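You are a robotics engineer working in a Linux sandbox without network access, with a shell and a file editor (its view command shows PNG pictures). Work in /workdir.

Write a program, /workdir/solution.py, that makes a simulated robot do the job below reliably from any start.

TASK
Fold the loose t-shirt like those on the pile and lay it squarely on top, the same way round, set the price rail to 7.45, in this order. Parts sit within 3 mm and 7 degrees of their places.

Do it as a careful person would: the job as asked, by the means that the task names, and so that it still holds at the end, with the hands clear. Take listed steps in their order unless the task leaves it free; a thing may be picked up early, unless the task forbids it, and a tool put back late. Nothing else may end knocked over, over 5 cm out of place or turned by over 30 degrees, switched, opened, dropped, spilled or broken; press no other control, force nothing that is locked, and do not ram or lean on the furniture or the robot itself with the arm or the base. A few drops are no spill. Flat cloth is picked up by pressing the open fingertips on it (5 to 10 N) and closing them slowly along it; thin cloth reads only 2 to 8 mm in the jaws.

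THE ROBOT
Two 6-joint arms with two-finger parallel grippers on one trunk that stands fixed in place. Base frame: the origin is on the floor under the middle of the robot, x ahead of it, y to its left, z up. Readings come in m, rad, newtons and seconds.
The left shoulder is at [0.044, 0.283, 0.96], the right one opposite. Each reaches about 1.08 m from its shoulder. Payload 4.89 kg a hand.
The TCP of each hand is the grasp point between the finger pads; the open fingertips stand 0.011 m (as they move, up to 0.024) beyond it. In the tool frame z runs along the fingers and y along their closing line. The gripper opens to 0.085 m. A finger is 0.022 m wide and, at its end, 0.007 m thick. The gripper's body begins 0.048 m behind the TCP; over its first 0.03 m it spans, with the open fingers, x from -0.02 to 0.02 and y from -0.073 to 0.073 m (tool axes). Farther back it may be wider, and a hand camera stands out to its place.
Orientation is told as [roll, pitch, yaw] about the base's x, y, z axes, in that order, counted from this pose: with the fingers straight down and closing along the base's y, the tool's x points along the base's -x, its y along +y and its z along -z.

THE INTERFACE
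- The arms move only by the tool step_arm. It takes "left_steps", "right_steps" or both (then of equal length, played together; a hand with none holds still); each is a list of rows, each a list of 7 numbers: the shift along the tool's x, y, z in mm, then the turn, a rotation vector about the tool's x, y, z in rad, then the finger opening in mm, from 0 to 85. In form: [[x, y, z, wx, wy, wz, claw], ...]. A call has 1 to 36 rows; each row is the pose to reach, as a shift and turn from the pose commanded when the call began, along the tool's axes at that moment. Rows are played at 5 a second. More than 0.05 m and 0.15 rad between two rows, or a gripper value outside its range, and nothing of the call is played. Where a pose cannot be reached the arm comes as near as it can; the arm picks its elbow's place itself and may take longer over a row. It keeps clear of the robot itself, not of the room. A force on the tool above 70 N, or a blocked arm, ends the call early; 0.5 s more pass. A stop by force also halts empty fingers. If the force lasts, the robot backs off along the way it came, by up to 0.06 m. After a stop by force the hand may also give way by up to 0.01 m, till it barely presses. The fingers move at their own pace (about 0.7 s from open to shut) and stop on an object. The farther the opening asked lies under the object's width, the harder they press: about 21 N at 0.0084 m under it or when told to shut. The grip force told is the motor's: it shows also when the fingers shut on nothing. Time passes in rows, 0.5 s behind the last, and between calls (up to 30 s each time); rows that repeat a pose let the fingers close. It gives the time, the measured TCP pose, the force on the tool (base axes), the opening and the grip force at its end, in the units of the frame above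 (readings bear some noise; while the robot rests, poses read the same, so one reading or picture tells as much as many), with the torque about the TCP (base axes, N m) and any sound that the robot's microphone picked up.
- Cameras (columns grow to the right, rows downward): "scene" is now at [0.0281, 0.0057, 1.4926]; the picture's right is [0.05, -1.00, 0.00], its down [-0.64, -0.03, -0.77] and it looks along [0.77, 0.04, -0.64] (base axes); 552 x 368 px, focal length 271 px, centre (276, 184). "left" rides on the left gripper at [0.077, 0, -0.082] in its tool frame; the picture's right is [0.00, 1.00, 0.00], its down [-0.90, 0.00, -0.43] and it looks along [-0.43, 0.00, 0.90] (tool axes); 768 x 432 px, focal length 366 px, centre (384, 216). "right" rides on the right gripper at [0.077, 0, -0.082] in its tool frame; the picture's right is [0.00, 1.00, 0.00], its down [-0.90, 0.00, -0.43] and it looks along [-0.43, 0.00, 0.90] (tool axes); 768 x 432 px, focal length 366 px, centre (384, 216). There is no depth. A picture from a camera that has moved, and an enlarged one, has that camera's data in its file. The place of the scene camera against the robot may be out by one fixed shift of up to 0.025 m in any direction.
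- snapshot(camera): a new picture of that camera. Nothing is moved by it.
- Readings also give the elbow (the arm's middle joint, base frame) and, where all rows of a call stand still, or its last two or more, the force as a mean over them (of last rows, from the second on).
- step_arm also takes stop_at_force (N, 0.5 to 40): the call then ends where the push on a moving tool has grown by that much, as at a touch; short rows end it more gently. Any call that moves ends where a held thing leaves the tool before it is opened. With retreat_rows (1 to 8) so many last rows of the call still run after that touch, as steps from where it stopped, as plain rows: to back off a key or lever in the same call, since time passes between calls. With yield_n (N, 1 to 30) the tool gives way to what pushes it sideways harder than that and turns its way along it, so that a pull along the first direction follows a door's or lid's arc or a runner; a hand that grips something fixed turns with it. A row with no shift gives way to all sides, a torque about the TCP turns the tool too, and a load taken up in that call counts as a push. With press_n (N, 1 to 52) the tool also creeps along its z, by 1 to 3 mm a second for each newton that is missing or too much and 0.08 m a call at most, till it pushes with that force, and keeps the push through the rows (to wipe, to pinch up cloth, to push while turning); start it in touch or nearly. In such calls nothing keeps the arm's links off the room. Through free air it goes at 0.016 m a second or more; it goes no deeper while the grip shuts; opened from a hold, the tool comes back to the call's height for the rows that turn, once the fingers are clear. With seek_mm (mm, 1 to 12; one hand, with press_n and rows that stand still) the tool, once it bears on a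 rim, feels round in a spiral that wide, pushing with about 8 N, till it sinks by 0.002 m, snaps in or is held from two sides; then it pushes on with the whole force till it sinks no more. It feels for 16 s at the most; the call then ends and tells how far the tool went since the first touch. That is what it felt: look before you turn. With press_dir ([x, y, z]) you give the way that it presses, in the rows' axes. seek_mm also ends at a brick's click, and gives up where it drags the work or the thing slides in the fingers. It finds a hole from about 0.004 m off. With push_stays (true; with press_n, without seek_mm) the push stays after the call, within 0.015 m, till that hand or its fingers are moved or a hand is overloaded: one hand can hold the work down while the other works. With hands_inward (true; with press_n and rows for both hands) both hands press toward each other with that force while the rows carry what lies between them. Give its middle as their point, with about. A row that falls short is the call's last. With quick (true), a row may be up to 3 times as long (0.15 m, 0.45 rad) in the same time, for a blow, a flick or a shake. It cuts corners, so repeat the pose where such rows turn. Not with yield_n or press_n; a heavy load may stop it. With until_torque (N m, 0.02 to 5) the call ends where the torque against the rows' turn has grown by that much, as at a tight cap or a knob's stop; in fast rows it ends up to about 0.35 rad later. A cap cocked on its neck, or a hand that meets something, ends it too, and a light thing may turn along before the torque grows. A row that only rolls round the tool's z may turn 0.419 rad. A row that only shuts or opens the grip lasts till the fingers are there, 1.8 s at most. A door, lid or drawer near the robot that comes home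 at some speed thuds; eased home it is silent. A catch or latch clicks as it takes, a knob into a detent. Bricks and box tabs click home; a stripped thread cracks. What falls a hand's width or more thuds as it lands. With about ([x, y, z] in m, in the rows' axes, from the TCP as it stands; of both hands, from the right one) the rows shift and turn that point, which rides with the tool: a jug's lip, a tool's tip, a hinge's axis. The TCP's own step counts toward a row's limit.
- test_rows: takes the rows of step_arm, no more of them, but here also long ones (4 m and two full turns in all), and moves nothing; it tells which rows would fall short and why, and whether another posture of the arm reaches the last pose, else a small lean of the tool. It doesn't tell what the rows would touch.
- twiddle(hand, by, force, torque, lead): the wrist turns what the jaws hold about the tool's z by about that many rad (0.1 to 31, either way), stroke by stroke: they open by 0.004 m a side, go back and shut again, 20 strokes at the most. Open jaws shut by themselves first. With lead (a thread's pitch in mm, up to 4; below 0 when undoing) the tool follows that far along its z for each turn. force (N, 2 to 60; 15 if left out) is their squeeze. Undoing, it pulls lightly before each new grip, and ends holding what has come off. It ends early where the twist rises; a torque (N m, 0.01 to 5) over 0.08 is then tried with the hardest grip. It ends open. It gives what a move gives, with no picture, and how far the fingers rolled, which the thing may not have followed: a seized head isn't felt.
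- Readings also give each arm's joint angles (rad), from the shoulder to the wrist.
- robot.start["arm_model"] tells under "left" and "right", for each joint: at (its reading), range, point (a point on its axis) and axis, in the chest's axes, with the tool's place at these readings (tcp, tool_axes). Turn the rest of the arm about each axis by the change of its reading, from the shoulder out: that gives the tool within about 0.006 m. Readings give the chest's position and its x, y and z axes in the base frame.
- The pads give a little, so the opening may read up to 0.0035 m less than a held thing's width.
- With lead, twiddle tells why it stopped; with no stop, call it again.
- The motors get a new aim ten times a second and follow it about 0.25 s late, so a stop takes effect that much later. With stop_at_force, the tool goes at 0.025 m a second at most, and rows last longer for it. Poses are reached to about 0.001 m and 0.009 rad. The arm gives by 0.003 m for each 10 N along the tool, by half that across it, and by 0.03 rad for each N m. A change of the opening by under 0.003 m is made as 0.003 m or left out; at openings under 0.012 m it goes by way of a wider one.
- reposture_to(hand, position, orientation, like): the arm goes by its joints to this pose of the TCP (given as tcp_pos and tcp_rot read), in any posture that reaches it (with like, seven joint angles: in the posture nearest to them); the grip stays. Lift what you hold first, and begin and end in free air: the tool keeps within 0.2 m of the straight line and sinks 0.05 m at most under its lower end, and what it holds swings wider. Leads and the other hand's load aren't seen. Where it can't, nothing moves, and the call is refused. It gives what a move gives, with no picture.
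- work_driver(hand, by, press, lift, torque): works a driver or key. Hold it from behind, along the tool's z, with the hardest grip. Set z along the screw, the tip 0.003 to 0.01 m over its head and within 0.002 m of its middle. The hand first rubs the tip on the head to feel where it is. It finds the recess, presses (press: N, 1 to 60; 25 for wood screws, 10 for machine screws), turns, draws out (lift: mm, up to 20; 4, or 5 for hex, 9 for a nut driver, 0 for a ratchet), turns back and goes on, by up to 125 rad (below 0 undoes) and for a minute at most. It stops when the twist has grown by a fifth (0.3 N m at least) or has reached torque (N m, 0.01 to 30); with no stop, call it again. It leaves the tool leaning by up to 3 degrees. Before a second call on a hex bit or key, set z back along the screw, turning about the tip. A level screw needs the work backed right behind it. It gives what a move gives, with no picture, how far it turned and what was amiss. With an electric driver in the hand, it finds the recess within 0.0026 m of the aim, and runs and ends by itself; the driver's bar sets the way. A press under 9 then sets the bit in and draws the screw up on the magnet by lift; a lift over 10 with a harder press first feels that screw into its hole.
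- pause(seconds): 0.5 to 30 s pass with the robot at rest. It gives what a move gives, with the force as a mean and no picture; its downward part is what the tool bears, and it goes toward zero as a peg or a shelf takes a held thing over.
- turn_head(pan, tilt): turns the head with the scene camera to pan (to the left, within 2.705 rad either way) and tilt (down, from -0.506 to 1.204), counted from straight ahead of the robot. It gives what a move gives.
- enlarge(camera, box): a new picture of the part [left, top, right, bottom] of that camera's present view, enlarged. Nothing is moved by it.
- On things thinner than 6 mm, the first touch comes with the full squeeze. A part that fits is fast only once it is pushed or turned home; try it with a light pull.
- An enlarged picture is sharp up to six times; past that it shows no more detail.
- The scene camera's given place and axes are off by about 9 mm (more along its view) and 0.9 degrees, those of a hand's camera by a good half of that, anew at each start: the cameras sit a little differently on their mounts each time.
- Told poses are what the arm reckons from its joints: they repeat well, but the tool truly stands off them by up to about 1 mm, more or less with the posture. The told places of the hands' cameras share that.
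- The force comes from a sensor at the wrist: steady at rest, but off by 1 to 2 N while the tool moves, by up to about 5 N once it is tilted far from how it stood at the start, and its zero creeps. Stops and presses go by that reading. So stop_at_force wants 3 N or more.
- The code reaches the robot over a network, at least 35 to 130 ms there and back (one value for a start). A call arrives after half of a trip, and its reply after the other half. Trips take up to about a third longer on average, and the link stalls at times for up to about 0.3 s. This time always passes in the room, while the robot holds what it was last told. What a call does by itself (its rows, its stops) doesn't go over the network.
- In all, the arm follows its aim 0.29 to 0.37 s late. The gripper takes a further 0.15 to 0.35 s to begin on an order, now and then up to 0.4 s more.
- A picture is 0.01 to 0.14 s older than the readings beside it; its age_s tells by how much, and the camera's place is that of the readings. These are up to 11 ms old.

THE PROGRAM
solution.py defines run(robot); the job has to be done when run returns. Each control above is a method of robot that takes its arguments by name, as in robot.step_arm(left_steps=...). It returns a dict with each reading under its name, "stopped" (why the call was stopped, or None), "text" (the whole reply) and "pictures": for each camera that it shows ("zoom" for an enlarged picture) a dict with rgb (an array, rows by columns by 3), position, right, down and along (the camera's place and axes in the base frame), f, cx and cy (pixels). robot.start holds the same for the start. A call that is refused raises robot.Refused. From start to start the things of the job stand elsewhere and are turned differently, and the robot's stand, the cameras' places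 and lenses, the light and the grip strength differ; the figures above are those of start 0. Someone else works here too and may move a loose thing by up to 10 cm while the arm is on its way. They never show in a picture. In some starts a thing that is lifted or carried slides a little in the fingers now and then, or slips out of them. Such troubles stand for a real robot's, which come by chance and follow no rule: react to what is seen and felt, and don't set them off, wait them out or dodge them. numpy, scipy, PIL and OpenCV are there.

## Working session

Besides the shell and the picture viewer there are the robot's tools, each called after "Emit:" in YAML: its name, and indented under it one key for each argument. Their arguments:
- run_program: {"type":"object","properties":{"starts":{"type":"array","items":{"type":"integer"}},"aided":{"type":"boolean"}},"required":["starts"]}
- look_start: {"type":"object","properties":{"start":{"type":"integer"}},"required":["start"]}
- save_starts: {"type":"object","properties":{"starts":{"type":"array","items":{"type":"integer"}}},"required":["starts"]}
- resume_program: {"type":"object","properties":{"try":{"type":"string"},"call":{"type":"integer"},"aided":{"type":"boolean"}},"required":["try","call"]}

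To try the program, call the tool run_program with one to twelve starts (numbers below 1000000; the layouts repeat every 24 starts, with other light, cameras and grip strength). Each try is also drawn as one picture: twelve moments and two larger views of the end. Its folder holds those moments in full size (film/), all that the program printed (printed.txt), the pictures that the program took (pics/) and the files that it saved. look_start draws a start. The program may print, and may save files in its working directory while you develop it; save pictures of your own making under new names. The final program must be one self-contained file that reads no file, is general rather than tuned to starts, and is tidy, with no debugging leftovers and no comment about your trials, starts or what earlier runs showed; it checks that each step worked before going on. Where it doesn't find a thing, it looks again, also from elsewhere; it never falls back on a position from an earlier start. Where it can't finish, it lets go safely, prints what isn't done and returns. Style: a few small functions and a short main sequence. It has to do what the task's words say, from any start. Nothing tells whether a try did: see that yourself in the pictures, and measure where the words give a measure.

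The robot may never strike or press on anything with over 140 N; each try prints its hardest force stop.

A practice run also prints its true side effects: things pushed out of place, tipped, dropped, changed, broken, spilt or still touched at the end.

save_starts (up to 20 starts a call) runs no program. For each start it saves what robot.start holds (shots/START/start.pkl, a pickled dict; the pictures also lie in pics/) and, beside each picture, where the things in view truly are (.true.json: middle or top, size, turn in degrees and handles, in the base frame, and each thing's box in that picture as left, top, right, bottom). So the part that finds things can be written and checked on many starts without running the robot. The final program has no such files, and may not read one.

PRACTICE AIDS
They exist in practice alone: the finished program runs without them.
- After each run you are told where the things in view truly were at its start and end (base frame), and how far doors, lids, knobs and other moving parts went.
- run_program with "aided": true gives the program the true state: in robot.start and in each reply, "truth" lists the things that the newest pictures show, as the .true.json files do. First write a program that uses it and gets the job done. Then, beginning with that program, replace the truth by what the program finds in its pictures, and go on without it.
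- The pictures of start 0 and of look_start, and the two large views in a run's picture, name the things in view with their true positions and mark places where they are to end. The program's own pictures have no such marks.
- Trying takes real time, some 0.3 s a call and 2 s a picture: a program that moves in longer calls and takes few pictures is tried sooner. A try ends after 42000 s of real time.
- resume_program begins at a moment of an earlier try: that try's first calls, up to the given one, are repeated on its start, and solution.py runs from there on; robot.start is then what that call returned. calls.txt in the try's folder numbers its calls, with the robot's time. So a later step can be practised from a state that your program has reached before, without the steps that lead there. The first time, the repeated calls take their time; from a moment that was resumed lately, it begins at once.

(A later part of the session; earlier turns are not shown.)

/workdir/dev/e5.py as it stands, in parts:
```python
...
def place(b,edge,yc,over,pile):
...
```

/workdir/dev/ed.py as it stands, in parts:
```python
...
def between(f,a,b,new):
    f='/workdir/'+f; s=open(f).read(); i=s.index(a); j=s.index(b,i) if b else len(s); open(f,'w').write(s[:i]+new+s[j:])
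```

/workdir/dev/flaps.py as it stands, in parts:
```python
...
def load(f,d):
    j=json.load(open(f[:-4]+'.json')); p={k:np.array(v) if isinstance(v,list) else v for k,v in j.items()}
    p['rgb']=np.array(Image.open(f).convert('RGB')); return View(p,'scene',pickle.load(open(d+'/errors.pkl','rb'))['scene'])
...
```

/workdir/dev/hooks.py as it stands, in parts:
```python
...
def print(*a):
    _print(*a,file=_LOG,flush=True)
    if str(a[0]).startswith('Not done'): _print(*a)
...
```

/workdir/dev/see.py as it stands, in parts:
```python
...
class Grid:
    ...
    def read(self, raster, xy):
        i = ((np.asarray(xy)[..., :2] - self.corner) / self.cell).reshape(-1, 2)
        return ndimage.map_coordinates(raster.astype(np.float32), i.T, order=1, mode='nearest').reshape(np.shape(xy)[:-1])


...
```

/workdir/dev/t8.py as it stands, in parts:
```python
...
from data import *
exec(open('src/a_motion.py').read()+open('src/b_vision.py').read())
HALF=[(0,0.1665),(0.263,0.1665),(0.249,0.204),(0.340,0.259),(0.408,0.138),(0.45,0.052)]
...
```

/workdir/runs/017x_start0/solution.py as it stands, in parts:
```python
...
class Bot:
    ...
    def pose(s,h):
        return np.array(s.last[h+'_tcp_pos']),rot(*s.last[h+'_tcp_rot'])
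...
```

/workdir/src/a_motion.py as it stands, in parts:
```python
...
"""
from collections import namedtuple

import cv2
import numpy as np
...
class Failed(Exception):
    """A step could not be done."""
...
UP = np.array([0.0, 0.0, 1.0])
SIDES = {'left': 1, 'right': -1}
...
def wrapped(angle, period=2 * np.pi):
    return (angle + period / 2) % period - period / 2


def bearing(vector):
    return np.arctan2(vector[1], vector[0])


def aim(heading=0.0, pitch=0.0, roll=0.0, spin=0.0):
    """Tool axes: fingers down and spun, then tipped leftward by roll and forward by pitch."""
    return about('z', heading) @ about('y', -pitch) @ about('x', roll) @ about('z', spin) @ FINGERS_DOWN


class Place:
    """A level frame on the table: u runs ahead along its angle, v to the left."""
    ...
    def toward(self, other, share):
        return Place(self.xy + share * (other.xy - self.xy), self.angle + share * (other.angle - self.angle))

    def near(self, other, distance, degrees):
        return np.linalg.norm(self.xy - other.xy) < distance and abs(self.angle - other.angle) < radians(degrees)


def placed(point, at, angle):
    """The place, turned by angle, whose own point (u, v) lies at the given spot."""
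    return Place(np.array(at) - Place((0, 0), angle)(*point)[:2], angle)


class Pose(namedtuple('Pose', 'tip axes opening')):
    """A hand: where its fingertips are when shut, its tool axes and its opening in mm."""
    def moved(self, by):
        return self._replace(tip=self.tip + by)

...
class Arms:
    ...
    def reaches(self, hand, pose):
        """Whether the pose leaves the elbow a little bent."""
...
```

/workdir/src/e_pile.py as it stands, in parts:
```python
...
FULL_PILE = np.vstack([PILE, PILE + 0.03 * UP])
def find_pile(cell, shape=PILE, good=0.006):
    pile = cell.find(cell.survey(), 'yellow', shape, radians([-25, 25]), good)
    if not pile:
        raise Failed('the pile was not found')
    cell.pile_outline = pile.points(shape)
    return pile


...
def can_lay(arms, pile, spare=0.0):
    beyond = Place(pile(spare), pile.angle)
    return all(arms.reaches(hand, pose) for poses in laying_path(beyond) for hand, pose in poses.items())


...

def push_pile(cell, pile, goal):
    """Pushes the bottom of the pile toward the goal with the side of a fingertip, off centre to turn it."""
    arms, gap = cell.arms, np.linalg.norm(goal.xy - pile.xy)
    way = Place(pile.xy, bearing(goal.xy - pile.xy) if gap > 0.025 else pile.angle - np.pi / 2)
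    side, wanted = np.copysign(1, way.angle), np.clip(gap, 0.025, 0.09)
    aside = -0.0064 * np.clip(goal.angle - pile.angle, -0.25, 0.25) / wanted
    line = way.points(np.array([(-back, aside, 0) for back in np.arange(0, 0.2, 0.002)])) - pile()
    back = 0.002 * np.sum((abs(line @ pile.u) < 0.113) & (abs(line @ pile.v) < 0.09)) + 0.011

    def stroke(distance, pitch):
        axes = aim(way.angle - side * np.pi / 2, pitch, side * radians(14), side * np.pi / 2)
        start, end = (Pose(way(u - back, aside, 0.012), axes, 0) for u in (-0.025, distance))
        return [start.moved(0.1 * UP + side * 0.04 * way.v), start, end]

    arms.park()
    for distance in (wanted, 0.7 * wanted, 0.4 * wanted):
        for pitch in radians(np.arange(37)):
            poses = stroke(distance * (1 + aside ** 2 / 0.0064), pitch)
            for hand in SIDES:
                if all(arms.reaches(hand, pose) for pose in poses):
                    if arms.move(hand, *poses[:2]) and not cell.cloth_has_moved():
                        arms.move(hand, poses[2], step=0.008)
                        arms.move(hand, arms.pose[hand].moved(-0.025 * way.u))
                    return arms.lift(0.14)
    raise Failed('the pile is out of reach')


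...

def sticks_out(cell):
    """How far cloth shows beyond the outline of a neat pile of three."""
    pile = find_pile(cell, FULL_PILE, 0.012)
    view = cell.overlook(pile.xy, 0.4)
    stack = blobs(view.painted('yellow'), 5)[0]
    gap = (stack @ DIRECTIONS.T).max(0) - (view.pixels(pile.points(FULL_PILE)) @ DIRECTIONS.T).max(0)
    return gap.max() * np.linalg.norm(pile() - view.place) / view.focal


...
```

```bash
cd /workdir && cat > dev/pf.py <<'E'
import glob,re,numpy as np
from scipy.optimize import least_squares
def wrap(a): return (a+np.pi)%(2*np.pi)-np.pi
D=[]
for f in sorted(glob.glob('runs/04[4-9]*/log.txt')+glob.glob('runs/05[0-3]*/log.txt')):
    L=[l for l in open(f) if re.match('find_pile|draw_pile|lay_on_pile',l)]
    if not any(l.startswith('draw_pile') for l in L): continue
    P=lambda l:np.array([float(x) for x in re.search(r'\((.*?)\)',l).group(1).split()])*[1,1,np.pi/180]
    i=[k for k,l in enumerate(L) if l.startswith('draw_pile')][0]; home=P(L[i-1])
    j=[k for k,l in enumerate(L) if l.startswith('lay_on_pile -> True')]
    if not j: continue
    S=[P(l) for l in L[j[0]+1:]][:-1]
    for a,b in zip(S,S[1:]): D.append((f[5:19],home,a,b))
def stroke(home,a):
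    g=complex(*home[:2])-complex(*a[:2]); gap=abs(g)
    way=np.exp(1j*(np.angle(g) if gap>0.025 else a[2]-np.pi/2)); w=np.clip(gap,0.025,0.09)
    aside=-0.0064*np.clip(home[2]-a[2],-.25,.25)/w
    line=(-np.arange(0,.2,.002)+1j*aside)*way*np.exp(-1j*a[2])
    back=0.002*np.sum((abs(line.real)<.113)&(abs(line.imag)<.09))
    return (-back+1j*aside)*way, way, w*(1+aside**2/.0064)
def model(a,arm,way,d,c2,extra):
    xy=complex(*a[:2]); ang=a[2]; t=xy+arm; s=way*(d+extra)/10
    for _ in range(10):
        r=t-xy; w=(r.conjugate()*s).imag/(c2+abs(r)**2); t+=s; xy=t-r*np.exp(1j*w); ang+=w
    return np.array([xy.real,xy.imag,ang])
def res(p): return np.concatenate([(model(a,*stroke(h,a),*p)-b)*[1,1,0.1] for _,h,a,b in D])
r=least_squares(res,[0.0064,0],loss='soft_l1',f_scale=0.005); print(r.x)
for n,h,a,b in D:
    arm,way,d=stroke(h,a); m=model(a,arm,way,d,*r.x); K=[1000,1000,180/np.pi]
    print(n,'way %.0f rel %.0f d %.0f'%(np.degrees(np.angle(way)),np.degrees(np.angle(way)-a[2])+90,1000*d),'aside %.0f'%(1000*(arm/way).imag),'moved',((b-a)*K).round(),'model',((m-a)*K).round())
E
python3 dev/pf.py; grep -n "def clear_tiles" -A28 src/f_tiles.py
```

```text
[0.00555528 0.00311285]
044_start1016/ way -90 rel -16 d 90 aside 2 moved [-13. -92.  -9.] model [ -2. -93.  -1.]
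044_start1016/ way -73 rel 10 d 47 aside -17 moved [ 25. -42.   9.] model [ 20. -45.   4.]
045_start1032/ way -87 rel -22 d 78 aside -7 moved [  7. -81.  -2.] model [  9. -80.   3.]
045_start1034/ way -70 rel 17 d 91 aside 8 moved [ 21. -94.  -4.] model [ 25. -90.  -4.]
045_start1034/ way -62 rel 30 d 83 aside 3 moved [ 42. -76.   9.] model [ 39. -77.  -1.]
045_start1035/ way -51 rel 41 d 65 aside 28 moved [ 28. -60.  -6.] model [ 28. -57.  -8.]
045_start1036/ way -89 rel 6 d 82 aside 3 moved [  1. -88.   3.] model [  0. -85.  -1.]
045_start1040/ way -90 rel -16 d 90 aside 2 moved [-13. -91. -10.] model [ -2. -93.  -1.]
045_start1040/ way -72 rel 12 d 44 aside -21 moved [ 25. -42.   6.] model [ 21. -41.   4.]
045_start1045/ way -75 rel 16 d 94 aside 18 moved [   8. -100.  -10.] model [ 10. -94.  -9.]
045_start1045/ way -51 rel 50 d 44 aside 15 moved [ 22. -36.   3.] model [ 26. -39.  -2.]
045_start1046/ way -83 rel -11 d 90 aside 4 moved [  3. -95.  -6.] model [  8. -93.  -2.]
045_start1046/ way -66 rel 12 d 28 aside -10 moved [ 20. -34.   4.] model [ 14. -27.   1.]
045_start1051/ way -73 rel 19 d 94 aside 18 moved [  12. -100.   -7.] model [ 14. -94.  -9.]
045_start1051/ way -50 rel 49 d 55 aside 34 moved [ 28. -55.  -4.] model [ 23. -49.  -8.]
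046_start1056/ way -91 rel -23 d 86 aside -10 moved [ -2. -87.  -4.] model [  6. -88.   5.]
046_start1066/ way -87 rel -20 d 45 aside -0 moved [ -6. -49.  -4.] model [  2. -48.   0.]
046_start1069/ way -75 rel 17 d 94 aside 18 moved [   2. -108.  -14.] model [ 10. -94.  -9.]
046_start1069/ way -36 rel 71 d 41 aside 1 moved [ 45. -29.   1.] model [ 35. -26.  -0.]
046_start1072/ way -63 rel 17 d 49 aside -0 moved [ 26. -50.   7.] model [ 23. -47.   0.]
047_start1056/ way -86 rel -17 d 81 aside -13 moved [ 12. -72.   3.] model [ 14. -82.   6.]
047_start1066/ way -81 rel -10 d 38 aside -12 moved [ 10. -41.   2.] model [ 10. -40.   2.]
047_start1069/ way -76 rel 9 d 94 aside 18 moved [  8. -93. -10.] model [  9. -94.  -9.]
047_start1069/ way -60 rel 34 d 64 aside 24 moved [ 26. -64.  -6.] model [ 21. -61.  -8.]
048_start1072/ way -69 rel 10 d 45 aside 2 moved [ 15. -47.   2.] model [ 17. -45.  -0.]
049_start1072/ way -65 rel 12 d 46 aside 8 moved [ 22. -45.  -1.] model [ 18. -45.  -2.]
052_start1006/ way -92 rel -6 d 92 aside 11 moved [-23. -86. -15.] model [-12. -93.  -6.]
052_start1006/ way -77 rel 23 d 79 aside -8 moved [ 24. -77.   4.] model [ 23. -78.   3.]
052_start1011/ way -63 rel 25 d 69 aside 25 moved [ 19. -65.  -2.] model [ 19. -66.  -9.]
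052_start1013/ way -90 rel -6 d 90 aside 0 moved [-10. -93.  -8.] model [ -1. -93.  -0.]
052_start1013/ way -82 rel 10 d 70 aside -12 moved [ 18. -67.   8.] model [ 16. -71.   4.]
052_start1024/ way -67 rel 10 d 46 aside 7 moved [ 15. -42.   1.] model [ 17. -46.  -2.]
052_start1056/ way -88 rel -20 d 79 aside -11 moved [  7. -79.  -1.] model [ 11. -80.   5.]
052_start2000/ way -89 rel -14 d 90 aside 1 moved [ -1. -87.  -5.] model [  0. -93.  -1.]
052_start2000/ way -86 rel -5 d 40 aside -12 moved [ -1. -43.  -1.] model [  7. -42.   2.]
052_start2002/ way -82 rel -14 d 48 aside -0 moved [  5. -43.  -2.] model [  7. -50.   0.]
053_start1011/ way -69 rel 17 d 63 aside 29 moved [  7. -58.  -7.] model [  9. -61.  -9.]
053_start1018/ way -84 rel -13 d 47 aside -8 moved [  4. -47.  -1.] model [  8. -49.   2.]
053_start1024/ way -69 rel 10 d 49 aside 3 moved [ 17. -46.   1.] model [ 18. -49.  -1.]
053_start1026/ way -85 rel 4 d 94 aside 18 moved [ -9. -93. -10.] model [ -6. -94.  -9.]
053_start1026/ way -76 rel 23 d 94 aside 18 moved [  8. -94.  -6.] model [  8. -94.  -9.]
053_start1026/ way -43 rel 62 d 41 aside 61 moved [  9. -31. -11.] model [ 13. -32. -11.]
053_start1035/ way -58 rel 34 d 60 aside 31 moved [ 22. -58.  -4.] model [ 19. -55.  -9.]
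053_start1036/ way -92 rel -7 d 93 aside 15 moved [-20. -86. -14.] model [-15. -93.  -8.]
053_start1051/ way -76 rel 12 d 94 aside 18 moved [  8. -95.  -9.] model [  9. -94.  -9.]
053_start1051/ way -57 rel 40 d 57 aside 33 moved [ 19. -61. -10.] model [ 18. -53.  -9.]
053_start2002/ way -82 rel -11 d 45 aside -9 moved [  7. -46.   0.] model [ 10. -47.   2.]
83:def clear_tiles(cell, pile):
84-    """Stands the tiles that are in the way of the shirt or the pile aside."""
85-    arms = cell.arms
86-
87-    def aside(x, y):
88-        return (y < -0.06) & ((x < min(pile.xy[0], 0.95) - 0.18) | (y < pile.xy[1] - 0.16))
89-
90-    def within_reach(hand):
91-        return np.linalg.norm(RASTER[..., :2] - ARM_BASE[hand], axis=-1) < 0.87
92-
93-    def in_the_way(colour, views):
94-        tile = find_tile(cell, colour, views)
95-        return tile if tile and not aside(*tile.place.xy) else None
96-
97-    first_views = list(cell.survey())
98-    for colour in [colour for colour in PRICE if in_the_way(colour, first_views)]:
99-        for _ in range(5):
100-            tile = in_the_way(colour, cell.survey())
101-            if not tile:
102-                break
103-            if arms.reaches('right', over('right', tile.place, CARRY_HEIGHT, 0)):
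104-                hand, allowed = 'right', aside(RASTER[..., 0] + 0.01, RASTER[..., 1] + 0.01)
105-            else:
106-                hand, allowed = 'left', within_reach('left') & (RASTER[..., 1] < 0)
107-            spot = cell.free_spot(allowed & within_reach('right'), (cell.near_edge + 0.11, tile.place.xy[1]), 0.045)
108-            tile = home_in(cell, colour, tile) if hand == 'right' else tile
109-            if tile:
110-                move_tile(arms, hand, tile, spot)
111-            arms.let_go([hand])
```

```bash
cd /workdir && cat >> dev/pf.py <<'E'
print('----')
def model2(a,arm,way,d,c2,extra,du,shrink):
    loc=arm*np.exp(-1j*a[2]); loc=complex(loc.real+du,loc.imag*shrink); return model(a,loc*np.exp(1j*a[2]),way,d,c2,extra)
for free in ([1,1,0,0],[1,1,1,0],[1,1,1,1],[0,0,1,1]):
    p0=np.array([0.0056,0.003,0,1]); fr=np.array(free,bool)
    def full(q): p=p0.copy(); p[fr]=q; return p
    def res2(q): return np.concatenate([(model2(a,*stroke(h,a),*full(q))-b)*[1,1,0.1] for _,h,a,b in D])
    r=least_squares(res2,p0[fr],loss='soft_l1',f_scale=0.005); e=res2(r.x).reshape(-1,3)*[1000,1000,573]
    print(full(r.x).round(4),e.mean(0).round(1),e.std(0).round(1),abs(e).max(0).round())
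E
python3 dev/pf.py | sed -n '/----/,$p'; python3 - <<'E'
import json,glob,os
seen={}
for d in sorted(glob.glob('/workdir/shots/*'),key=lambda s:int(os.path.basename(s))):
    n=int(os.path.basename(d))
    t=json.load(open(glob.glob(d+'/pics/*scene*.true.json')[0]))
    th=t['things'] if isinstance(t,dict) else t
    P=[x for x in th if x['name'].startswith('folded')]; R=[x for x in th if x['name']=='price rail']
    if n<24: print(n,P[0]['centre'][:2],(P[0]['yaw']+90+90)%180-90,'rail',R[0]['centre'][:2],R[0]['yaw'])
E
```

```text
----
[0.0056 0.0031 0.     1.    ] [1.7 0.1 0.3] [4.7 4.3 4.5] [11. 14. 10.]
[0.0074 0.0033 0.0047 1.    ] [ 0.2 -0.  -0.7] [4.4 4.5 4.2] [10. 15. 12.]
[0.0048 0.0033 0.0024 0.7665] [ 1.2  0.6 -0.9] [3.9 4.2 2.8] [10. 14.  8.]
[0.0056 0.003  0.0033 0.7682] [ 1.1  0.8 -0.9] [4.1 4.3 2.7] [10. 14.  7.]Traceback (most recent call last):
  File "<stdin>", line 8, in <module>
IndexError: list index out of range
```

```bash
cd /workdir && cp -r src dev/src_054 && cat dev/ed.py && python3 - <<'E'
import re
p='src/e_pile.py'; s=open(p).read()
a=s.index('def push_pile'); b=s.index('def sticks_out')
new='''def pushed(pile, point, shift):
    """Where the pile comes to lie when its point (u, v) is taken along by the shift: it swings like a trailer."""
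    lever, before = np.linalg.norm(point), wrapped(pile.angle + bearing(point) - bearing(shift))
    after = 2 * np.arctan(np.tan(before / 2) * np.exp(-np.linalg.norm(shift) * lever / (0.0056 + lever ** 2)))
    return placed(point, (pile(*point) + shift)[:2], pile.angle + after - before)


def strokes_toward(pile, goal):
    """The pushes on a side of the pile that bring it nearer to the goal, the best first."""
    def miss(place):
        return np.hypot(np.linalg.norm(place.xy - goal.xy), 0.1 * (place.angle - goal.angle))

    strokes = []
    for side, u, slant in product(SIDES.values(), np.linspace(-0.06, 0.06, 9), radians(np.linspace(-45, 45, 9))):
        way = Place(pile(u, side * 0.09), pile.angle - side * np.pi / 2 + slant)
        strokes += [(miss(pushed(pile, (u, side * 0.07), (distance + 0.003) * way.u)), side, way, distance)
                    for distance in np.linspace(0.02, 0.095, 6)]
    return [stroke for left, *stroke in sorted(strokes, key=lambda s: s[0]) if left < miss(pile) - 0.004]


def push_pile(cell, pile, goal):
    """Pushes the bottom of the pile toward the goal with the side of a fingertip; tells whether it could reach."""
    arms = cell.arms
    arms.park()
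    for (side, way, distance), pitch, hand in product(strokes_toward(pile, goal), radians(range(0, 37, 3)), SIDES):
        axes = aim(way.angle + side * np.pi / 2, pitch, -side * radians(14), -side * np.pi / 2)
        start, end = (Pose(way(u - 0.011, 0, 0.012), axes, 0) for u in (-0.025, distance))
        above = start.moved(0.1 * UP - side * 0.04 * way.v)
        if all(arms.reaches(hand, pose) for pose in (above, start, end)):
            if arms.move(hand, above, start) and not cell.cloth_has_moved():
                arms.move(hand, end, step=0.008)
                arms.move(hand, arms.pose[hand].moved(-0.025 * way.u))
            arms.lift(0.14)
            return True
    return False


def return_pile(cell, home):
    """Pushes the pile back to where it stood before it was drawn within reach."""
    for _ in range(7):
        pile = find_pile(cell, FULL_PILE, 0.012)
        if pile.near(home, 0.025, 20) or not push_pile(cell, pile, home):
            break
    if not pile.near(home, 0.045, 27):
        raise Failed('the pile is not back in its place')


'''
open(p,'w').write(s[:a]+new+s[b:])
p='src/a_motion.py'; s=open(p).read()
if 'from itertools' not in s: open(p,'w').write(s.replace('from collections import namedtuple\n','from collections import namedtuple\nfrom itertools import product\n'))
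E
grep -n "itertools\|product(" src/*.py | head; bash dev/build.sh
cat > dev/pq.py <<'E'
import sys,importlib.util,numpy as np,time,json,glob,os
spec=importlib.util.spec_from_file_location('s',sys.argv[1]); S=importlib.util.module_from_spec(spec); spec.loader.exec_module(S)
rng=np.random.default_rng(0)
class A(S.Arms):
    def __init__(s): s.table=0.74; s.log=[]; s.pose={}
    def park(s): pass
    def lift(s,*a): pass
    def move(s,h,*p,**k): s.log.append((h,p[-1])); s.pose[h]=p[-1]; return True
class C:
    def cloth_has_moved(s): return False
P=lambda x,y,a:S.Place((x,y),np.radians(a))
def apply(p,a,b):
    d=b.tip-a.tip; d[2]=0; L=np.linalg.norm(d); w=d/L
    for s in np.arange(0,L,0.001):
        q=a.tip+(s+0.011)*w-p()
        if abs(q@p.u)<0.113 and abs(q@p.v)<0.09: break
    n=S.pushed(p,(q@p.u+0.003,0.77*q@p.v),(L-s+0.003)*w); k=np.sqrt((L-s)/0.07)
    return S.Place(n.xy+k*rng.normal(0,0.0045,2),n.angle+k*rng.normal(0,np.radians(3.2)))
homes={}
for d in sorted(glob.glob('/workdir/shots/*'),key=lambda s:int(os.path.basename(s))):
    n=int(os.path.basename(d)); t=json.load(open(glob.glob(d+'/pics/*scene*.true.json')[0])); th=t['things'] if isinstance(t,dict) else t
    Q=[x for x in th if x['name'].startswith('folded')]
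    if n<24 and Q: homes[n]=P(*Q[0]['centre'][:2],(Q[0]['yaw']+180)%180-90)
for n,home in homes.items():
    arms=A()
    if S.can_lay(arms,home): print(n,'no draw',home.xy,np.degrees(home.angle).round()); continue
    easy=S.Place((min(home.xy[0],0.945),-0.05),np.clip(home.angle,np.radians(4),np.radians(13)))
    g=next((p for p in (home.toward(easy,s) for s in np.linspace(0,1,21)) if S.can_lay(arms,p,0.012)),easy)
    R=[];t0=time.time();sides=[];rel=[]
    for i in range(int(sys.argv[2])):
        p=S.Place(g.xy+rng.normal(0,0.004,2),g.angle+rng.normal(0,0.06)); k=0; stuck=0
        while k<7 and not p.near(home,0.025,int(sys.argv[3])):
            c=C(); c.arms=A()
            try: S.push_pile(c,p,home)
            except S.Failed: pass
            if not c.arms.log: stuck=1; break
            a,b=c.arms.log[0][1],c.arms.log[1][1]; sides.append(b.tip[1]>a.tip[1]); p=apply(p,a,b); k+=1
        R.append((k,stuck,1000*np.linalg.norm(p.xy-home.xy),abs(np.degrees(p.angle-home.angle))))
    R=np.array(R); print(n,home.xy,np.degrees(home.angle).round(),'pushes %.1f max %d stuck %d dist %.0f/%.0f ang %.0f/%.0f from right %d  %.2fs/push'%(R[:,0].mean(),R[:,0].max(),R[:,1].sum(),R[:,2].mean(),R[:,2].max(),R[:,3].mean(),R[:,3].max(),sum(sides),(time.time()-t0)/max(1,R[:,0].sum())))
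E
(python3 dev/pq.py dev/final_054.py 30 23 > /tmp/old.txt &  python3 dev/pq.py solution.py 30 20 > /tmp/new.txt; wait); echo OLD; cat /tmp/old.txt; echo NEW; cat /tmp/new.txt
```

```text
def sub(f,a,b):
    f='/workdir/'+f; s=open(f).read(); assert a in s,(f,a); open(f,'w').write(s.replace(a,b))
def between(f,a,b,new):
    f='/workdir/'+f; s=open(f).read(); i=s.index(a); j=s.index(b,i) if b else len(s); open(f,'w').write(s[:i]+new+s[j:])
src/a_motion.py:6:from itertools import product
src/e_pile.py:82:    for side, u, slant in product(SIDES.values(), np.linspace(-0.06, 0.06, 9), radians(np.linspace(-45, 45, 9))):
src/e_pile.py:93:    for (side, way, distance), pitch, hand in product(strokes_toward(pile, goal), radians(range(0, 37, 3)), SIDES):
OLD
NEW
5 [ 0.948 -0.249] 7.0 pushes 2.0 max 2 stuck 0 dist 9/19 ang 3/7 from right 0  0.04s/push
7 no draw [ 0.922 -0.1  ] -3.0
8 [ 0.915 -0.29 ] 15.0 pushes 2.0 max 2 stuck 0 dist 7/14 ang 2/7 from right 0  0.04s/push
15 no draw [ 0.923 -0.113] 3.0
18 [ 0.969 -0.275] -31.0 pushes 2.7 max 3 stuck 0 dist 11/24 ang 4/15 from right 0  0.04s/push
21 no draw [ 0.898 -0.158] -4.0
22 [ 0.897 -0.325] -3.0 pushes 2.0 max 2 stuck 0 dist 9/18 ang 3/9 from right 0  0.04s/pushTraceback (most recent call last):
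  File "/workdir/dev/pq.py", line 37, in <module>
    a,b=c.arms.log[0][1],c.arms.log[1][1]; sides.append(b.tip[1]>a.tip[1]); p=apply(p,a,b); k+=1
                                                                              ~~~~~^^^^^^^
  File "/workdir/dev/pq.py", line 17, in apply
    n=S.pushed(p,(q@p.u+0.003,0.77*q@p.v),(L-s+0.003)*w); k=np.sqrt((L-s)/0.07)
      ^^^^^^^^
AttributeError: module 's' has no attribute 'pushed'
```

```bash
cd /workdir && python3 - <<'E'
import json,glob,os,collections
c=collections.Counter()
for d in glob.glob('/workdir/shots/*'):
    t=json.load(open(glob.glob(d+'/pics/*scene*.true.json')[0])); th=t['things'] if isinstance(t,dict) else t
    for x in th: c[x['name']]+=1
print(c)
E
python3 - <<'E'
import sys; sys.path.insert(0,'/workdir/dev'); from ed import *
sub('dev/pq.py',"x['name'].startswith('folded')","'folded' in x['name'] or 'pile' in x['name']")
sub('dev/pq.py',"n=S.pushed(","n=N.pushed(")
sub('dev/pq.py',"rng=np.random","spec=importlib.util.spec_from_file_location('n','/workdir/solution.py'); N=importlib.util.module_from_spec(spec); spec.loader.exec_module(N)\nrng=np.random")
E
```

```text
Counter({'yellow t-shirt': 35, 'price rail': 35, 'green pound tile': 35, 'red seven tile': 35, 'black point tile': 35, 'blue four tile': 35, 'purple five tile': 35, 'folded yellow t-shirt': 26})
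```

```bash
cd /workdir && python3 - <<'E'
import sys; sys.path.insert(0,'/workdir/dev'); from ed import *
between('dev/pq.py',"homes={}","for n,home in","homes=dict(enumerate(P(*h) for h in [(0.969,-0.273,-33),(0.958,-0.249,-33),(0.986,-0.197,-25),(0.992,-0.239,24),(1.03,-0.24,5),(0.896,-0.325,-4),(1.01,-0.24,10),(0.946,-0.197,30),(0.98,-0.107,-20),(1.01,-0.225,-4),(0.953,-0.143,23),(0.987,-0.204,-17),(0.974,-0.118,10),(1.03,-0.1,-25),(1.04,-0.15,25)]))\n")
E
(python3 dev/pq.py dev/final_054.py 60 23 > /tmp/old.txt &  python3 dev/pq.py solution.py 60 20 > /tmp/new.txt; wait); echo OLD; cat /tmp/old.txt; echo NEW; cat /tmp/new.txt
```

```text
OLD
0 [ 0.969 -0.273] -33.0 pushes 3.0 max 3 stuck 0 dist 12/24 ang 7/17 from right 0  0.00s/push
1 [ 0.958 -0.249] -33.0 pushes 2.1 max 3 stuck 3 dist 15/24 ang 13/26 from right 0  0.00s/push
2 [ 0.986 -0.197] -25.0 pushes 2.0 max 2 stuck 0 dist 10/17 ang 9/17 from right 0  0.00s/push
3 [ 0.992 -0.239] 24.0 pushes 1.9 max 2 stuck 8 dist 16/84 ang 5/12 from right 0  0.00s/push
4 [ 1.03 -0.24] 5.0 pushes 2.2 max 3 stuck 0 dist 12/25 ang 3/9 from right 0  0.00s/push
5 [ 0.896 -0.325] -4.0 pushes 2.0 max 2 stuck 0 dist 7/16 ang 3/11 from right 0  0.00s/push
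6 [ 1.01 -0.24] 10.0 pushes 2.0 max 2 stuck 0 dist 8/24 ang 3/8 from right 0  0.00s/push
7 [ 0.946 -0.197] 30.0 pushes 1.0 max 1 stuck 0 dist 8/18 ang 7/14 from right 0  0.00s/push
8 [ 0.98  -0.107] -20.0 pushes 1.0 max 1 stuck 0 dist 12/23 ang 13/21 from right 0  0.00s/push
9 [ 1.01  -0.225] -4.0 pushes 2.0 max 2 stuck 0 dist 8/19 ang 5/12 from right 0  0.00s/push
10 [ 0.953 -0.143] 23.0 pushes 1.0 max 1 stuck 0 dist 6/15 ang 4/12 from right 0  0.00s/push
11 [ 0.987 -0.204] -17.0 pushes 2.0 max 2 stuck 0 dist 8/23 ang 6/15 from right 0  0.00s/push
12 [ 0.974 -0.118] 10.0 pushes 1.0 max 1 stuck 0 dist 6/16 ang 3/9 from right 0  0.00s/push
13 [ 1.03 -0.1 ] -25.0 pushes 1.0 max 1 stuck 44 dist 8/18 ang 26/43 from right 0  0.01s/push
14 [ 1.04 -0.15] 25.0 pushes 1.9 max 3 stuck 7 dist 12/57 ang 3/11 from right 0  0.00s/push
NEW
0 [ 0.969 -0.273] -33.0 pushes 2.9 max 3 stuck 0 dist 10/25 ang 3/14 from right 0  0.04s/push
1 [ 0.958 -0.249] -33.0 pushes 2.1 max 3 stuck 0 dist 13/24 ang 4/15 from right 0  0.04s/push
2 [ 0.986 -0.197] -25.0 pushes 2.0 max 2 stuck 0 dist 7/21 ang 4/12 from right 0  0.04s/push
3 [ 0.992 -0.239] 24.0 pushes 2.0 max 2 stuck 0 dist 8/15 ang 4/9 from right 0  0.04s/push
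4 [ 1.03 -0.24] 5.0 pushes 2.0 max 3 stuck 0 dist 9/24 ang 4/12 from right 0  0.04s/push
5 [ 0.896 -0.325] -4.0 pushes 2.0 max 2 stuck 0 dist 7/19 ang 2/8 from right 0  0.04s/push
6 [ 1.01 -0.24] 10.0 pushes 2.0 max 2 stuck 0 dist 8/19 ang 3/11 from right 0  0.04s/push
7 [ 0.946 -0.197] 30.0 pushes 1.0 max 1 stuck 0 dist 9/20 ang 4/10 from right 0  0.04s/push
8 [ 0.98  -0.107] -20.0 pushes 1.0 max 1 stuck 0 dist 8/19 ang 3/11 from right 0  0.04s/push
9 [ 1.01  -0.225] -4.0 pushes 2.0 max 2 stuck 0 dist 8/19 ang 4/12 from right 0  0.04s/push
10 [ 0.953 -0.143] 23.0 pushes 1.0 max 1 stuck 0 dist 6/14 ang 2/8 from right 0  0.04s/push
11 [ 0.987 -0.204] -17.0 pushes 2.0 max 2 stuck 0 dist 7/16 ang 3/9 from right 0  0.04s/push
12 [ 0.974 -0.118] 10.0 pushes 1.0 max 1 stuck 0 dist 7/14 ang 2/7 from right 0  0.04s/push
13 [ 1.03 -0.1 ] -25.0 pushes 2.0 max 3 stuck 0 dist 11/23 ang 3/11 from right 60  0.04s/push
14 [ 1.04 -0.15] 25.0 pushes 2.0 max 2 stuck 0 dist 7/24 ang 3/11 from right 0  0.04s/push
```

```bash
cd /workdir && cat src/f_tiles.py
```

```text
# ---------------------------------------------------------------- the price tiles

PRICE = {'green': 'pound sign', 'red': '7', 'black': 'point', 'blue': '4', 'purple': '5'}
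# The ways a tile can rest, each as its size along u, between the jaws and upward.
STANDING, FLAT, ON_EDGE = (0.030, 0.015, 0.052), (0.052, 0.030, 0.015), (0.052, 0.015, 0.030)
TILE_SHAPES = {size: block(*size[:2], 0, size[2]) for size in (STANDING, FLAT, ON_EDGE)}
ASKEW = (0.045, 0.028, 0.04)
TILE_ANGLES = radians([0, 45, 90, 135])
CLEARLY_SEEN, CARRY_HEIGHT, CARRY_STEP, TILE_GRIP = 0.002, 0.11, 0.014, 6


def find_tile(cell, colour, views, shapes=TILE_SHAPES, worst=0.004):
    """How and where the tile rests, as two views agree; one alone can't tell a standing tile from a lying one."""
    earlier, agreed = [], []
    for view in views:
        now = cell.sightings(view, colour, shapes, TILE_ANGLES, worst)
        agreed += [a._replace(misfit=(a.misfit + b.misfit) / 2 + np.linalg.norm(a.place.xy - b.place.xy) / 5)
                   for a in now for b in earlier if a.kind == b.kind]
        agreed += [a._replace(misfit=a.misfit + 0.005) for a in now if a.kind == STANDING]
        earlier += now
        if any(tile.misfit < CLEARLY_SEEN for tile in agreed):
            break
    return min((tile for tile in agreed if tile.misfit < worst + 0.003), key=lambda tile: tile.misfit, default=None)


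def grip_height(size):
    return max(size[2] - 0.019, 0.003)


def over(hand, place, height, opening, spin=0.0):
    """A hand above a tile's place, its jaws closing along v."""
    outward = bearing(place.xy - ARM_BASE[hand])
    return Pose(place(0, 0, height), aim(outward + wrapped(place.angle + spin - outward, np.pi)), opening)


def home_in(cell, colour, tile):
    """The tile as the right hand's camera sees it from right above, or None if it is no longer there."""
    poses = [over('right', tile.place, CARRY_HEIGHT, 60, spin) for spin in (0, np.pi / 2)]
    place = cell.find(map(cell.look_from, poses), colour, TILE_SHAPES[tile.kind], [tile.place.angle], CLEARLY_SEEN)
    return tile._replace(place=place) if place and np.linalg.norm(place.xy - tile.place.xy) < 0.012 else None


def holds_tile(arms, hand):
    return arms.width(hand) > TILE_GRIP + 4


def take_tile(arms, hand, grip, width):
    """Comes down along the fingers to the grip, or until they touch, shuts them and lifts the tile."""
    grip = grip.opened(min(85, 1000 * width + 15))
    back = -grip.axes[:, 2]
    arms.move(hand, grip.moved((CARRY_HEIGHT - grip.tip[2]) * back), grip.moved(max(0.03, 0.06 - grip.tip[2]) * back))
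    arms.move(hand, grip, step=0.005, stop_at_force=5)
    arms.move(hand, *[arms.pose[hand].opened(opening) for opening in (grip.opening - 10, *[TILE_GRIP] * 4)])
    arms.lift(CARRY_HEIGHT, [hand])
    return holds_tile(arms, hand)


def pick_tile(arms, hand, tile):
    return take_tile(arms, hand, over(hand, tile.place, grip_height(tile.kind), 0), tile.kind[1])


def set_down(arms, hand, pose, rim=0.0):
    """Carries the held tile over the pose and lowers it, slowly from the rim on, until it stands on something."""
    pose = pose.opened(TILE_GRIP)
    arms.lift(CARRY_HEIGHT, [hand])
    for height in (CARRY_HEIGHT - pose.tip[2], rim + 0.016):
        if not (arms.move(hand, pose.moved(height * UP), step=CARRY_STEP) and holds_tile(arms, hand)):
            return
    arms.move(hand, pose.moved(-0.006 * UP), step=0.003, stop_at_force=4)


def put_aside(arms, hand, tile, spot):
    set_down(arms, hand, over(hand, Place(spot, radians(-60)), grip_height(tile.kind), 0))


def move_tile(arms, hand, tile, spot):
    gripped = pick_tile(arms, hand, tile)
    if gripped:
        put_aside(arms, hand, tile, spot)
    return gripped


def clear_tiles(cell, pile):
    """Stands the tiles that are in the way of the shirt or the pile aside."""
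    arms = cell.arms

    def aside(x, y):
        return (y < -0.06) & ((x < min(pile.xy[0], 0.95) - 0.18) | (y < pile.xy[1] - 0.16))

    def within_reach(hand):
        return np.linalg.norm(RASTER[..., :2] - ARM_BASE[hand], axis=-1) < 0.87

    def in_the_way(colour, views):
        tile = find_tile(cell, colour, views)
        return tile if tile and not aside(*tile.place.xy) else None

    first_views = list(cell.survey())
    for colour in [colour for colour in PRICE if in_the_way(colour, first_views)]:
        for _ in range(5):
            tile = in_the_way(colour, cell.survey())
            if not tile:
                break
            if arms.reaches('right', over('right', tile.place, CARRY_HEIGHT, 0)):
                hand, allowed = 'right', aside(RASTER[..., 0] + 0.01, RASTER[..., 1] + 0.01)
            else:
                hand, allowed = 'left', within_reach('left') & (RASTER[..., 1] < 0)
            spot = cell.free_spot(allowed & within_reach('right'), (cell.near_edge + 0.11, tile.place.xy[1]), 0.045)
            tile = home_in(cell, colour, tile) if hand == 'right' else tile
            if tile:
                move_tile(arms, hand, tile, spot)
            arms.let_go([hand])


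def toward_top(cell, colour, tile):
    """The place of a fallen tile with u pointing to its top: figures are printed high on the face, the point low."""
    view = cell.look_from(over('right', tile.place, CARRY_HEIGHT, 60, np.pi / 2))
    along = np.arange(-0.021, 0.0215, 0.001)
    strip = np.array([[(u, v, tile.kind[2] / 2) for u in along] for v in np.arange(-0.011, 0.012, 0.001)])
    printed_ahead = np.sum(view.sample(view.shade, tile.place.points(strip)) @ along) > 0
    return Place(tile.place.xy, tile.place.angle + np.pi * (printed_ahead == (colour == 'black')))


def stand_up(cell, colour, tile, spot):
    """Takes a fallen tile, the hand leaning over its top, and tips it upright at the spot; tells if it was gripped."""
    arms, lying = cell.arms, toward_top(cell, colour, tile)
    grip = touching(lying(0.008, 0, 0.002), aim(lying.angle, radians(-30)), 1000 * tile.kind[1])
    twisted = abs(wrapped(lying.angle - bearing(lying.xy - ARM_BASE['right']))) > radians(150)
    if twisted or not arms.reaches('right', grip.moved(-CARRY_HEIGHT * grip.axes[:, 2])):
        return move_tile(arms, 'right', tile, spot)
    if not take_tile(arms, 'right', grip, tile.kind[1]):
        return False
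    set_down(arms, 'right', Pose(spot + (0.026 + (grip.tip - lying()) @ lying.u) * UP, aim(0, radians(60)), 0))
    freed = arms.pose['right'].opened(1000 * tile.kind[1] + 15)
    arms.move('right', freed, freed, freed, freed.moved(-0.04 * freed.axes[:, 2]))
    return True


def fish_out(cell, colour, spot):
    """Grips a tile that lies askew or hemmed in across its outline, either way, and lays it on the spot."""
    arms = cell.arms
    tile = find_tile(cell, colour, cell.survey(), {ASKEW: block(*ASKEW[:2], 0.01, ASKEW[2])}, 0.007)
    for turn in (0, 1) if tile else ():
        view = cell.look_from(Pose(tile.place() + [0.04, 0, CARRY_HEIGHT + 0.02], aim(), 60))
        for pixels in blobs(view.painted(colour), 3, 600):
            middle, sides, degrees = cv2.minAreaRect(view.points(pixels, 0.025)[:, :2].astype(np.float32))
            across = (np.argmin(sides) + turn) % 2
            grip = over('right', Place(middle, radians(degrees + 90 * (1 - across))), 0.004, 0)
            if np.linalg.norm(middle - tile.place.xy) < 0.03 and take_tile(arms, 'right', grip, sides[across]):
                return set_down(arms, 'right', over('right', Place(spot, 0), 0.004, 0), 0.04)


# ---------------------------------------------------------------- the price rail

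RAIL_HEIGHT, POCKET_FLOOR, POCKET_PITCH = 0.026, 0.013, 0.038
RAIL, SEATED = block(0.2, 0.052, 0, RAIL_HEIGHT), block(0.030, 0.015, RAIL_HEIGHT, POCKET_FLOOR + 0.052)


def see_rail(cell, views):
    """The rail, with u running to the robot's right, or None."""
    return cell.find(views, 'wood', RAIL, [-np.pi / 2], 0.003)


def find_rail(cell):
    rail = see_rail(cell, cell.survey())
    if not rail:
        raise Failed('the price rail was not found')
    return rail


def on_rail(rail, place):
    return abs((place() - rail()) @ rail.u) < 0.1 and abs((place() - rail()) @ rail.v) < 0.026


def plan_pockets(cell):
    """Each tile's u on the rail, so that the price reads from the rail's lettered front."""
    rail = find_rail(cell)
    view = cell.overlook(rail.xy, 0.5)
    face = np.array([[(u, -0.026, h) for u in np.arange(-0.065, 0.065, 0.001)] for h in (0.009, 0.012, 0.015)])
    shade = view.sample(view.shade, rail.points(face))
    faces_robot = np.median(abs(shade - ndimage.gaussian_filter1d(shade, 5))) > 0.025
    return {colour: (pocket - 2) * POCKET_PITCH * (1 if faces_robot else -1) for pocket, colour in enumerate(PRICE)}


def seat_tile(cell, rail, u):
    """Looks at the rail from close by and stands the held tile in the pocket at u; tells whether it went in."""
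    arms = cell.arms
    for _ in range(3):
        poses = [Pose(rail(0, 0.035, height), aim(rail.angle + np.pi / 2), TILE_GRIP) for height in (0.13, 0.25)]
        arms.move('right', poses[0], step=CARRY_STEP)
        expected, rail = rail, holds_tile(arms, 'right') and see_rail(cell, map(cell.look_from, poses))
        if not rail:
            return False
        if rail.near(expected, 0.02, 10):
            break
    home = over('right', Place(rail(u), rail.angle), POCKET_FLOOR + grip_height(STANDING), 0)
    set_down(arms, 'right', home, RAIL_HEIGHT - POCKET_FLOOR)
    for feeling in ({}, {'seek_mm': 4}):
        if 0.006 < arms.pose['right'].tip[2] - home.tip[2] < 0.02 and holds_tile(arms, 'right'):
            arms.play([{'right': arms.pose['right']}] * 5, press_n=5, **feeling)
    return arms.pose['right'].tip[2] - home.tip[2] <= 0.006 and holds_tile(arms, 'right')


def place_tile(cell, colour, u):
    """One go at getting a tile into its pocket; one that can't go straight in is put on the table for the next go."""
    arms, rail = cell.arms, find_rail(cell)
    spot = cell.free_spot(RASTER[..., 0] < cell.near_edge + 0.09, (cell.near_edge + 0.07, 0), 0.08)
    tile = find_tile(cell, colour, cell.survey())
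    tile = tile and not on_rail(rail, tile.place) and home_in(cell, colour, tile)
    standing = tile and tile.kind == STANDING
    gripped = tile and (pick_tile(arms, 'right', tile) if standing else stand_up(cell, colour, tile, spot))
    if not gripped:
        fish_out(cell, colour, spot)
    elif standing and not seat_tile(cell, rail, u) and holds_tile(arms, 'right'):
        put_aside(arms, 'right', tile, spot)
    arms.let_go(['right'])


def unseated(cell, pockets):
    """The tiles that are not seen standing in their pockets."""
    rail = find_rail(cell)
    view = cell.overlook(rail.xy, 0.4)
    rail = see_rail(cell, [view]) or rail
    return [colour for colour, u in pockets.items() if not any(
        tile.place.near(Place(rail(u), rail.angle), 0.006, 30)
        for tile in cell.sightings(view, colour, {colour: SEATED}, [rail.angle], 0.004))]


def set_price(cell, pockets):
    """Stands each tile in its pocket, and has further goes at those that are not then seen there."""
    missing = list(pockets)
    for _ in range(8):
        for colour in missing:
            place_tile(cell, colour, pockets[colour])
        missing = unseated(cell, pockets)
        if not missing:
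            return
    raise Failed('these tiles are not in their pockets: ' + ', '.join(PRICE[c] for c in missing))
```

```bash
cd /workdir && cat src/b_vision.py; awk 'length>120{print FILENAME": "FNR}' solution.py; python3 -m pyflakes solution.py 2>&1 | head; wc -l solution.py
```

```text
# ---------------------------------------------------------------- pictures

# Colours as (log R/G, log B/G, log brightness), counted from the table's colour; each lit and in shade.
COLOURS = {'table': [(0, 0, 0), (0, 0, -0.5)], 'yellow': [(0.36, -0.87, 0.07), (0.45, -1.1, -0.5)],
           'wood': [(0.44, -0.48, 0), (0.6, -0.6, -0.7)], 'green': [(-0.25, -0.5, -0.06), (-0.4, -0.55, -0.7)],
           'red': [(0.96, -0.26, -0.06), (1.2, -0.2, -0.7)], 'blue': [(-0.16, 0.3, 0.04), (-0.3, 0.4, -0.6)],
           'purple': [(0.5, 0.33, 0.08), (0.55, 0.4, -0.6)], 'black': [(0.21, -0.12, -0.45), (0.2, -0.1, -1.2)],
           'white': [(0.2, -0.13, 0.4), (0.2, -0.13, 0.1)]}
CELL = 0.002
RASTER = np.stack(np.meshgrid(np.arange(0.5, 1.4, CELL), np.arange(-0.7, 0.85, CELL), 0, indexing='ij'), -1)[:, :, 0]
DIRECTIONS = np.array([[np.cos(a), np.sin(a)] for a in radians(np.arange(0, 360, 7.5))])


class View:
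    """A picture with the corrected place of its camera."""

    def __init__(self, picture, camera, error):
        self.picture, self.camera = picture, camera
        self.middle, self.focal = np.array([picture['cx'], picture['cy']]), picture['f']
        self.correct(error)
        light = np.log(cv2.GaussianBlur(picture['rgb'], (0, 0), 0.7).astype(np.float32) + 4)
        red, green, blue = np.moveaxis(light, -1, 0)
        self.shade = light.mean(-1)
        colour = np.stack([red - green, blue - green, self.shade], -1)
        bluish = colour[(blue - red > 0.14) & (blue - red < 0.5) & (self.shade > 4.2)]
        weight = np.float32([1, 1, 0.3])
        kinds = np.concatenate(list(COLOURS.values()), dtype=np.float32) * weight
        colour = (colour - np.median(bluish[::5], 0)) * weight
        likeness = colour @ kinds.T - (kinds ** 2).sum(1) / 2
        likeness = np.moveaxis(np.maximum(likeness[..., ::2], likeness[..., 1::2]), -1, 0)
        self.likeliest = dict(zip(COLOURS, likeness == likeness.max(0)))
        self.beats_table = dict(zip(COLOURS, likeness > likeness[0]))

    def correct(self, error):
        axes = np.column_stack([self.picture[k] for k in ('right', 'down', 'along')])
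        self.place = self.picture['position'] + axes @ error[:3] - ROUGH_TABLE_HEIGHT * UP
        self.axes = axes @ Rotation.from_rotvec(error[3:]).as_matrix()

    def pixels(self, points):
        ray = (points - self.place) @ self.axes
        return self.middle + self.focal * ray[..., :2] / np.maximum(ray[..., 2:], 0.01)

    def points(self, pixels, height=0.0):
        ray = np.column_stack([(pixels - self.middle) / self.focal, np.ones(len(pixels))]) @ self.axes.T
        return self.place + ray * (height - self.place[2]) / ray[:, 2:]

    def sample(self, image, points):
        at = (self.pixels(points) - 0.5).astype(np.float32)
        return cv2.remap(image.astype(np.float32), at[..., 0], at[..., 1], cv2.INTER_LINEAR)

    def mask(self, colour):
        """Where the colour shows, up to the middle of its blurred edge against the table."""
        core = ndimage.binary_opening(self.likeliest[colour])
        return core | ndimage.binary_dilation(core, iterations=3, mask=self.beats_table[colour])

    def painted(self, colour):
        """Where the colour shows, together with white signs printed on it."""
        mask = self.mask(colour)
        signs = self.mask('white') & ndimage.binary_dilation(mask, iterations=6)
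        return ndimage.binary_closing(mask | signs, iterations=2)

    def covered_by(self, points):
        hull = cv2.convexHull(np.clip(self.pixels(points), -2e4, 2e4).astype(np.int32))
        return cv2.fillConvexPoly(np.zeros(self.shade.shape, np.uint8), hull, 1) > 0


def blobs(mask, neck=2, least=60):
    """The pixels of each patch of the mask; patches that touch by a thin neck are told apart."""
    cores, count = ndimage.label(ndimage.binary_erosion(mask, iterations=neck))
    if not count:
        return []
    distance, nearest = ndimage.distance_transform_edt(cores == 0, return_indices=True)
    owner = cores[tuple(nearest)] * (mask & (distance < 2.5 * neck))
    sizes = np.bincount(owner.ravel())
    return [np.argwhere(owner == k)[:, ::-1] + 0.5 for k in 1 + np.argsort(-sizes[1:])[:8] if sizes[k] >= least]


def prism(outline, low, high):
    return np.array([(u, v, h) for u, v in outline for h in (low, high)])


def block(length, width, low, high):
    return prism([(a * length / 2, b * width / 2) for a in (-1, 1) for b in (-1, 1)], low, high)


def size_ratio(view, pixels, shape):
    """How large the patch is against the shape, were that to stand in its place."""
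    there = view.points(pixels.mean(0, keepdims=True), shape[:, 2].mean())[0]
    expected = view.pixels(Place(there, 0).points(shape))
    return np.sqrt(np.prod(np.ptp(pixels, axis=0) / np.ptp(expected, axis=0)))


def fit(view, pixels, shape, angles):
    """Places a shape, turned near one of the angles, so that its outline hugs the pixels; gives misfit and place."""
    extent = (pixels @ DIRECTIONS.T).max(0)
    middle = view.points(pixels.mean(0, keepdims=True), shape[:, 2].mean())[0]
    size = np.linalg.norm(middle - view.place) / view.focal

    def gaps(x):
        gap = (view.pixels(Place(x[:2], x[2]).points(shape)) @ DIRECTIONS.T).max(0) - extent
        return gap - np.clip(gap.mean(), -1.5, 1.0)

    fits = [least_squares(gaps, [*placed(shape.mean(0)[:2], middle[:2], a).xy, a], loss='soft_l1', x_scale=[1, 1, 20],
                          bounds=([-9, -9, a - 0.8], [9, 9, a + 0.8])) for a in angles]
    best = min(fits, key=lambda f: f.cost)
    return size * np.abs(best.fun).mean(), Place(best.x[:2], best.x[2])


# ---------------------------------------------------------------- calibrating the cameras

def bare_table(view):
    return view.sample(view.mask('table'), RASTER) > 0.5


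def mottling(view):
    """The fine pattern of the bare table top from above, and where it is seen."""
    bare = cv2.erode(bare_table(view).astype(np.float32), np.ones((7, 7)))
    shade = view.sample(view.shade, RASTER) * bare
    fine, coarse = (cv2.GaussianBlur(shade, (0, 0), s) / (cv2.GaussianBlur(bare, (0, 0), s) + 1e-6) for s in (1, 5))
    return np.clip(fine - coarse, -0.02, 0.02) * bare, bare


def same_spots(first, second, reach, size=48):
    """Pairs of points at which two rasters of mottling show the same patch of table."""
    both, pairs = first[1] * second[1] > 0, []
    for i in range(reach, both.shape[0] - size - reach, size // 2):
        for j in range(reach, both.shape[1] - size - reach, size // 2):
            patch = np.s_[i:i + size, j:j + size]
            if both[patch].mean() < 0.6:
                continue
            around = second[0][i - reach:i + size + reach, j - reach:j + size + reach]
            score = cv2.matchTemplate(around, first[0][patch], cv2.TM_CCOEFF_NORMED)
            p, q = np.unravel_index(score.argmax(), score.shape)
            if score[p, q] > 0.5 and 0 < p < 2 * reach and 0 < q < 2 * reach:
                peak = [(a - c) / (2 * (a - 2 * b + c)) for a, b, c in (score[p - 1:p + 2, q], score[p, q - 1:q + 2])]
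                here = RASTER[patch][both[patch]].mean(0)
                pairs.append([here, here + CELL * np.array([p + peak[0] - reach, q + peak[1] - reach, 0])])
    return np.array(pairs).reshape(-1, 2, 3)


def calibrate(views):
    """The errors of the camera mounts that make all views agree on the table top, if they can be told."""
    spread = np.repeat([0.005, 0.009, 0.02, 0.016], 3)
    x = np.zeros(12)

    def disagreement(x):
        for view in views:
            view.correct(x[:6] if view.camera == 'right' else x[6:])
        gaps = [1000 * (a.points(p) - b.points(q))[:, :2].ravel() for a, p, b, q in links]
        return np.concatenate([x / spread] + gaps)

    for reach in (36, 4):
        rasters, links = [mottling(view) for view in views], []
        for i, a in enumerate(views):
            for j, b in enumerate(views[:i]):
                pairs = same_spots(rasters[i], rasters[j], reach)
                links.append((a, a.pixels(pairs[:, 0]), b, b.pixels(pairs[:, 1])))
        for loss in ('soft_l1', 'cauchy'):
            x = least_squares(disagreement, x, loss=loss, x_scale=spread).x
        disagreement(x)
    if min(sum(len(p) for a, p, b, _ in links if (a.camera == b.camera) == same) for same in (True, False)) < 30:
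        return {}
    return {'right': x[:6], 'scene': x[6:]}


def table_edges(views):
    """The x of the table's near edge and the y of its right edge, from views taken over the table."""
    top = ndimage.binary_opening(sum(bare_table(view) for view in views) > 0, iterations=2)
    parts = ndimage.label(top)[0]
    top = parts == 1 + np.bincount(parts.ravel())[1:].argmax()
    near = RASTER[top.argmax(0)[top.any(0)], 0, 0]
    right = RASTER[0, top.argmax(1)[top.any(1)], 1]
    return [np.median(edge[edge < np.percentile(edge, 15) + 0.008]) - CELL / 2 for edge in (near, right)]


python3.13: No module named pyflakes
1135 solution.py
```

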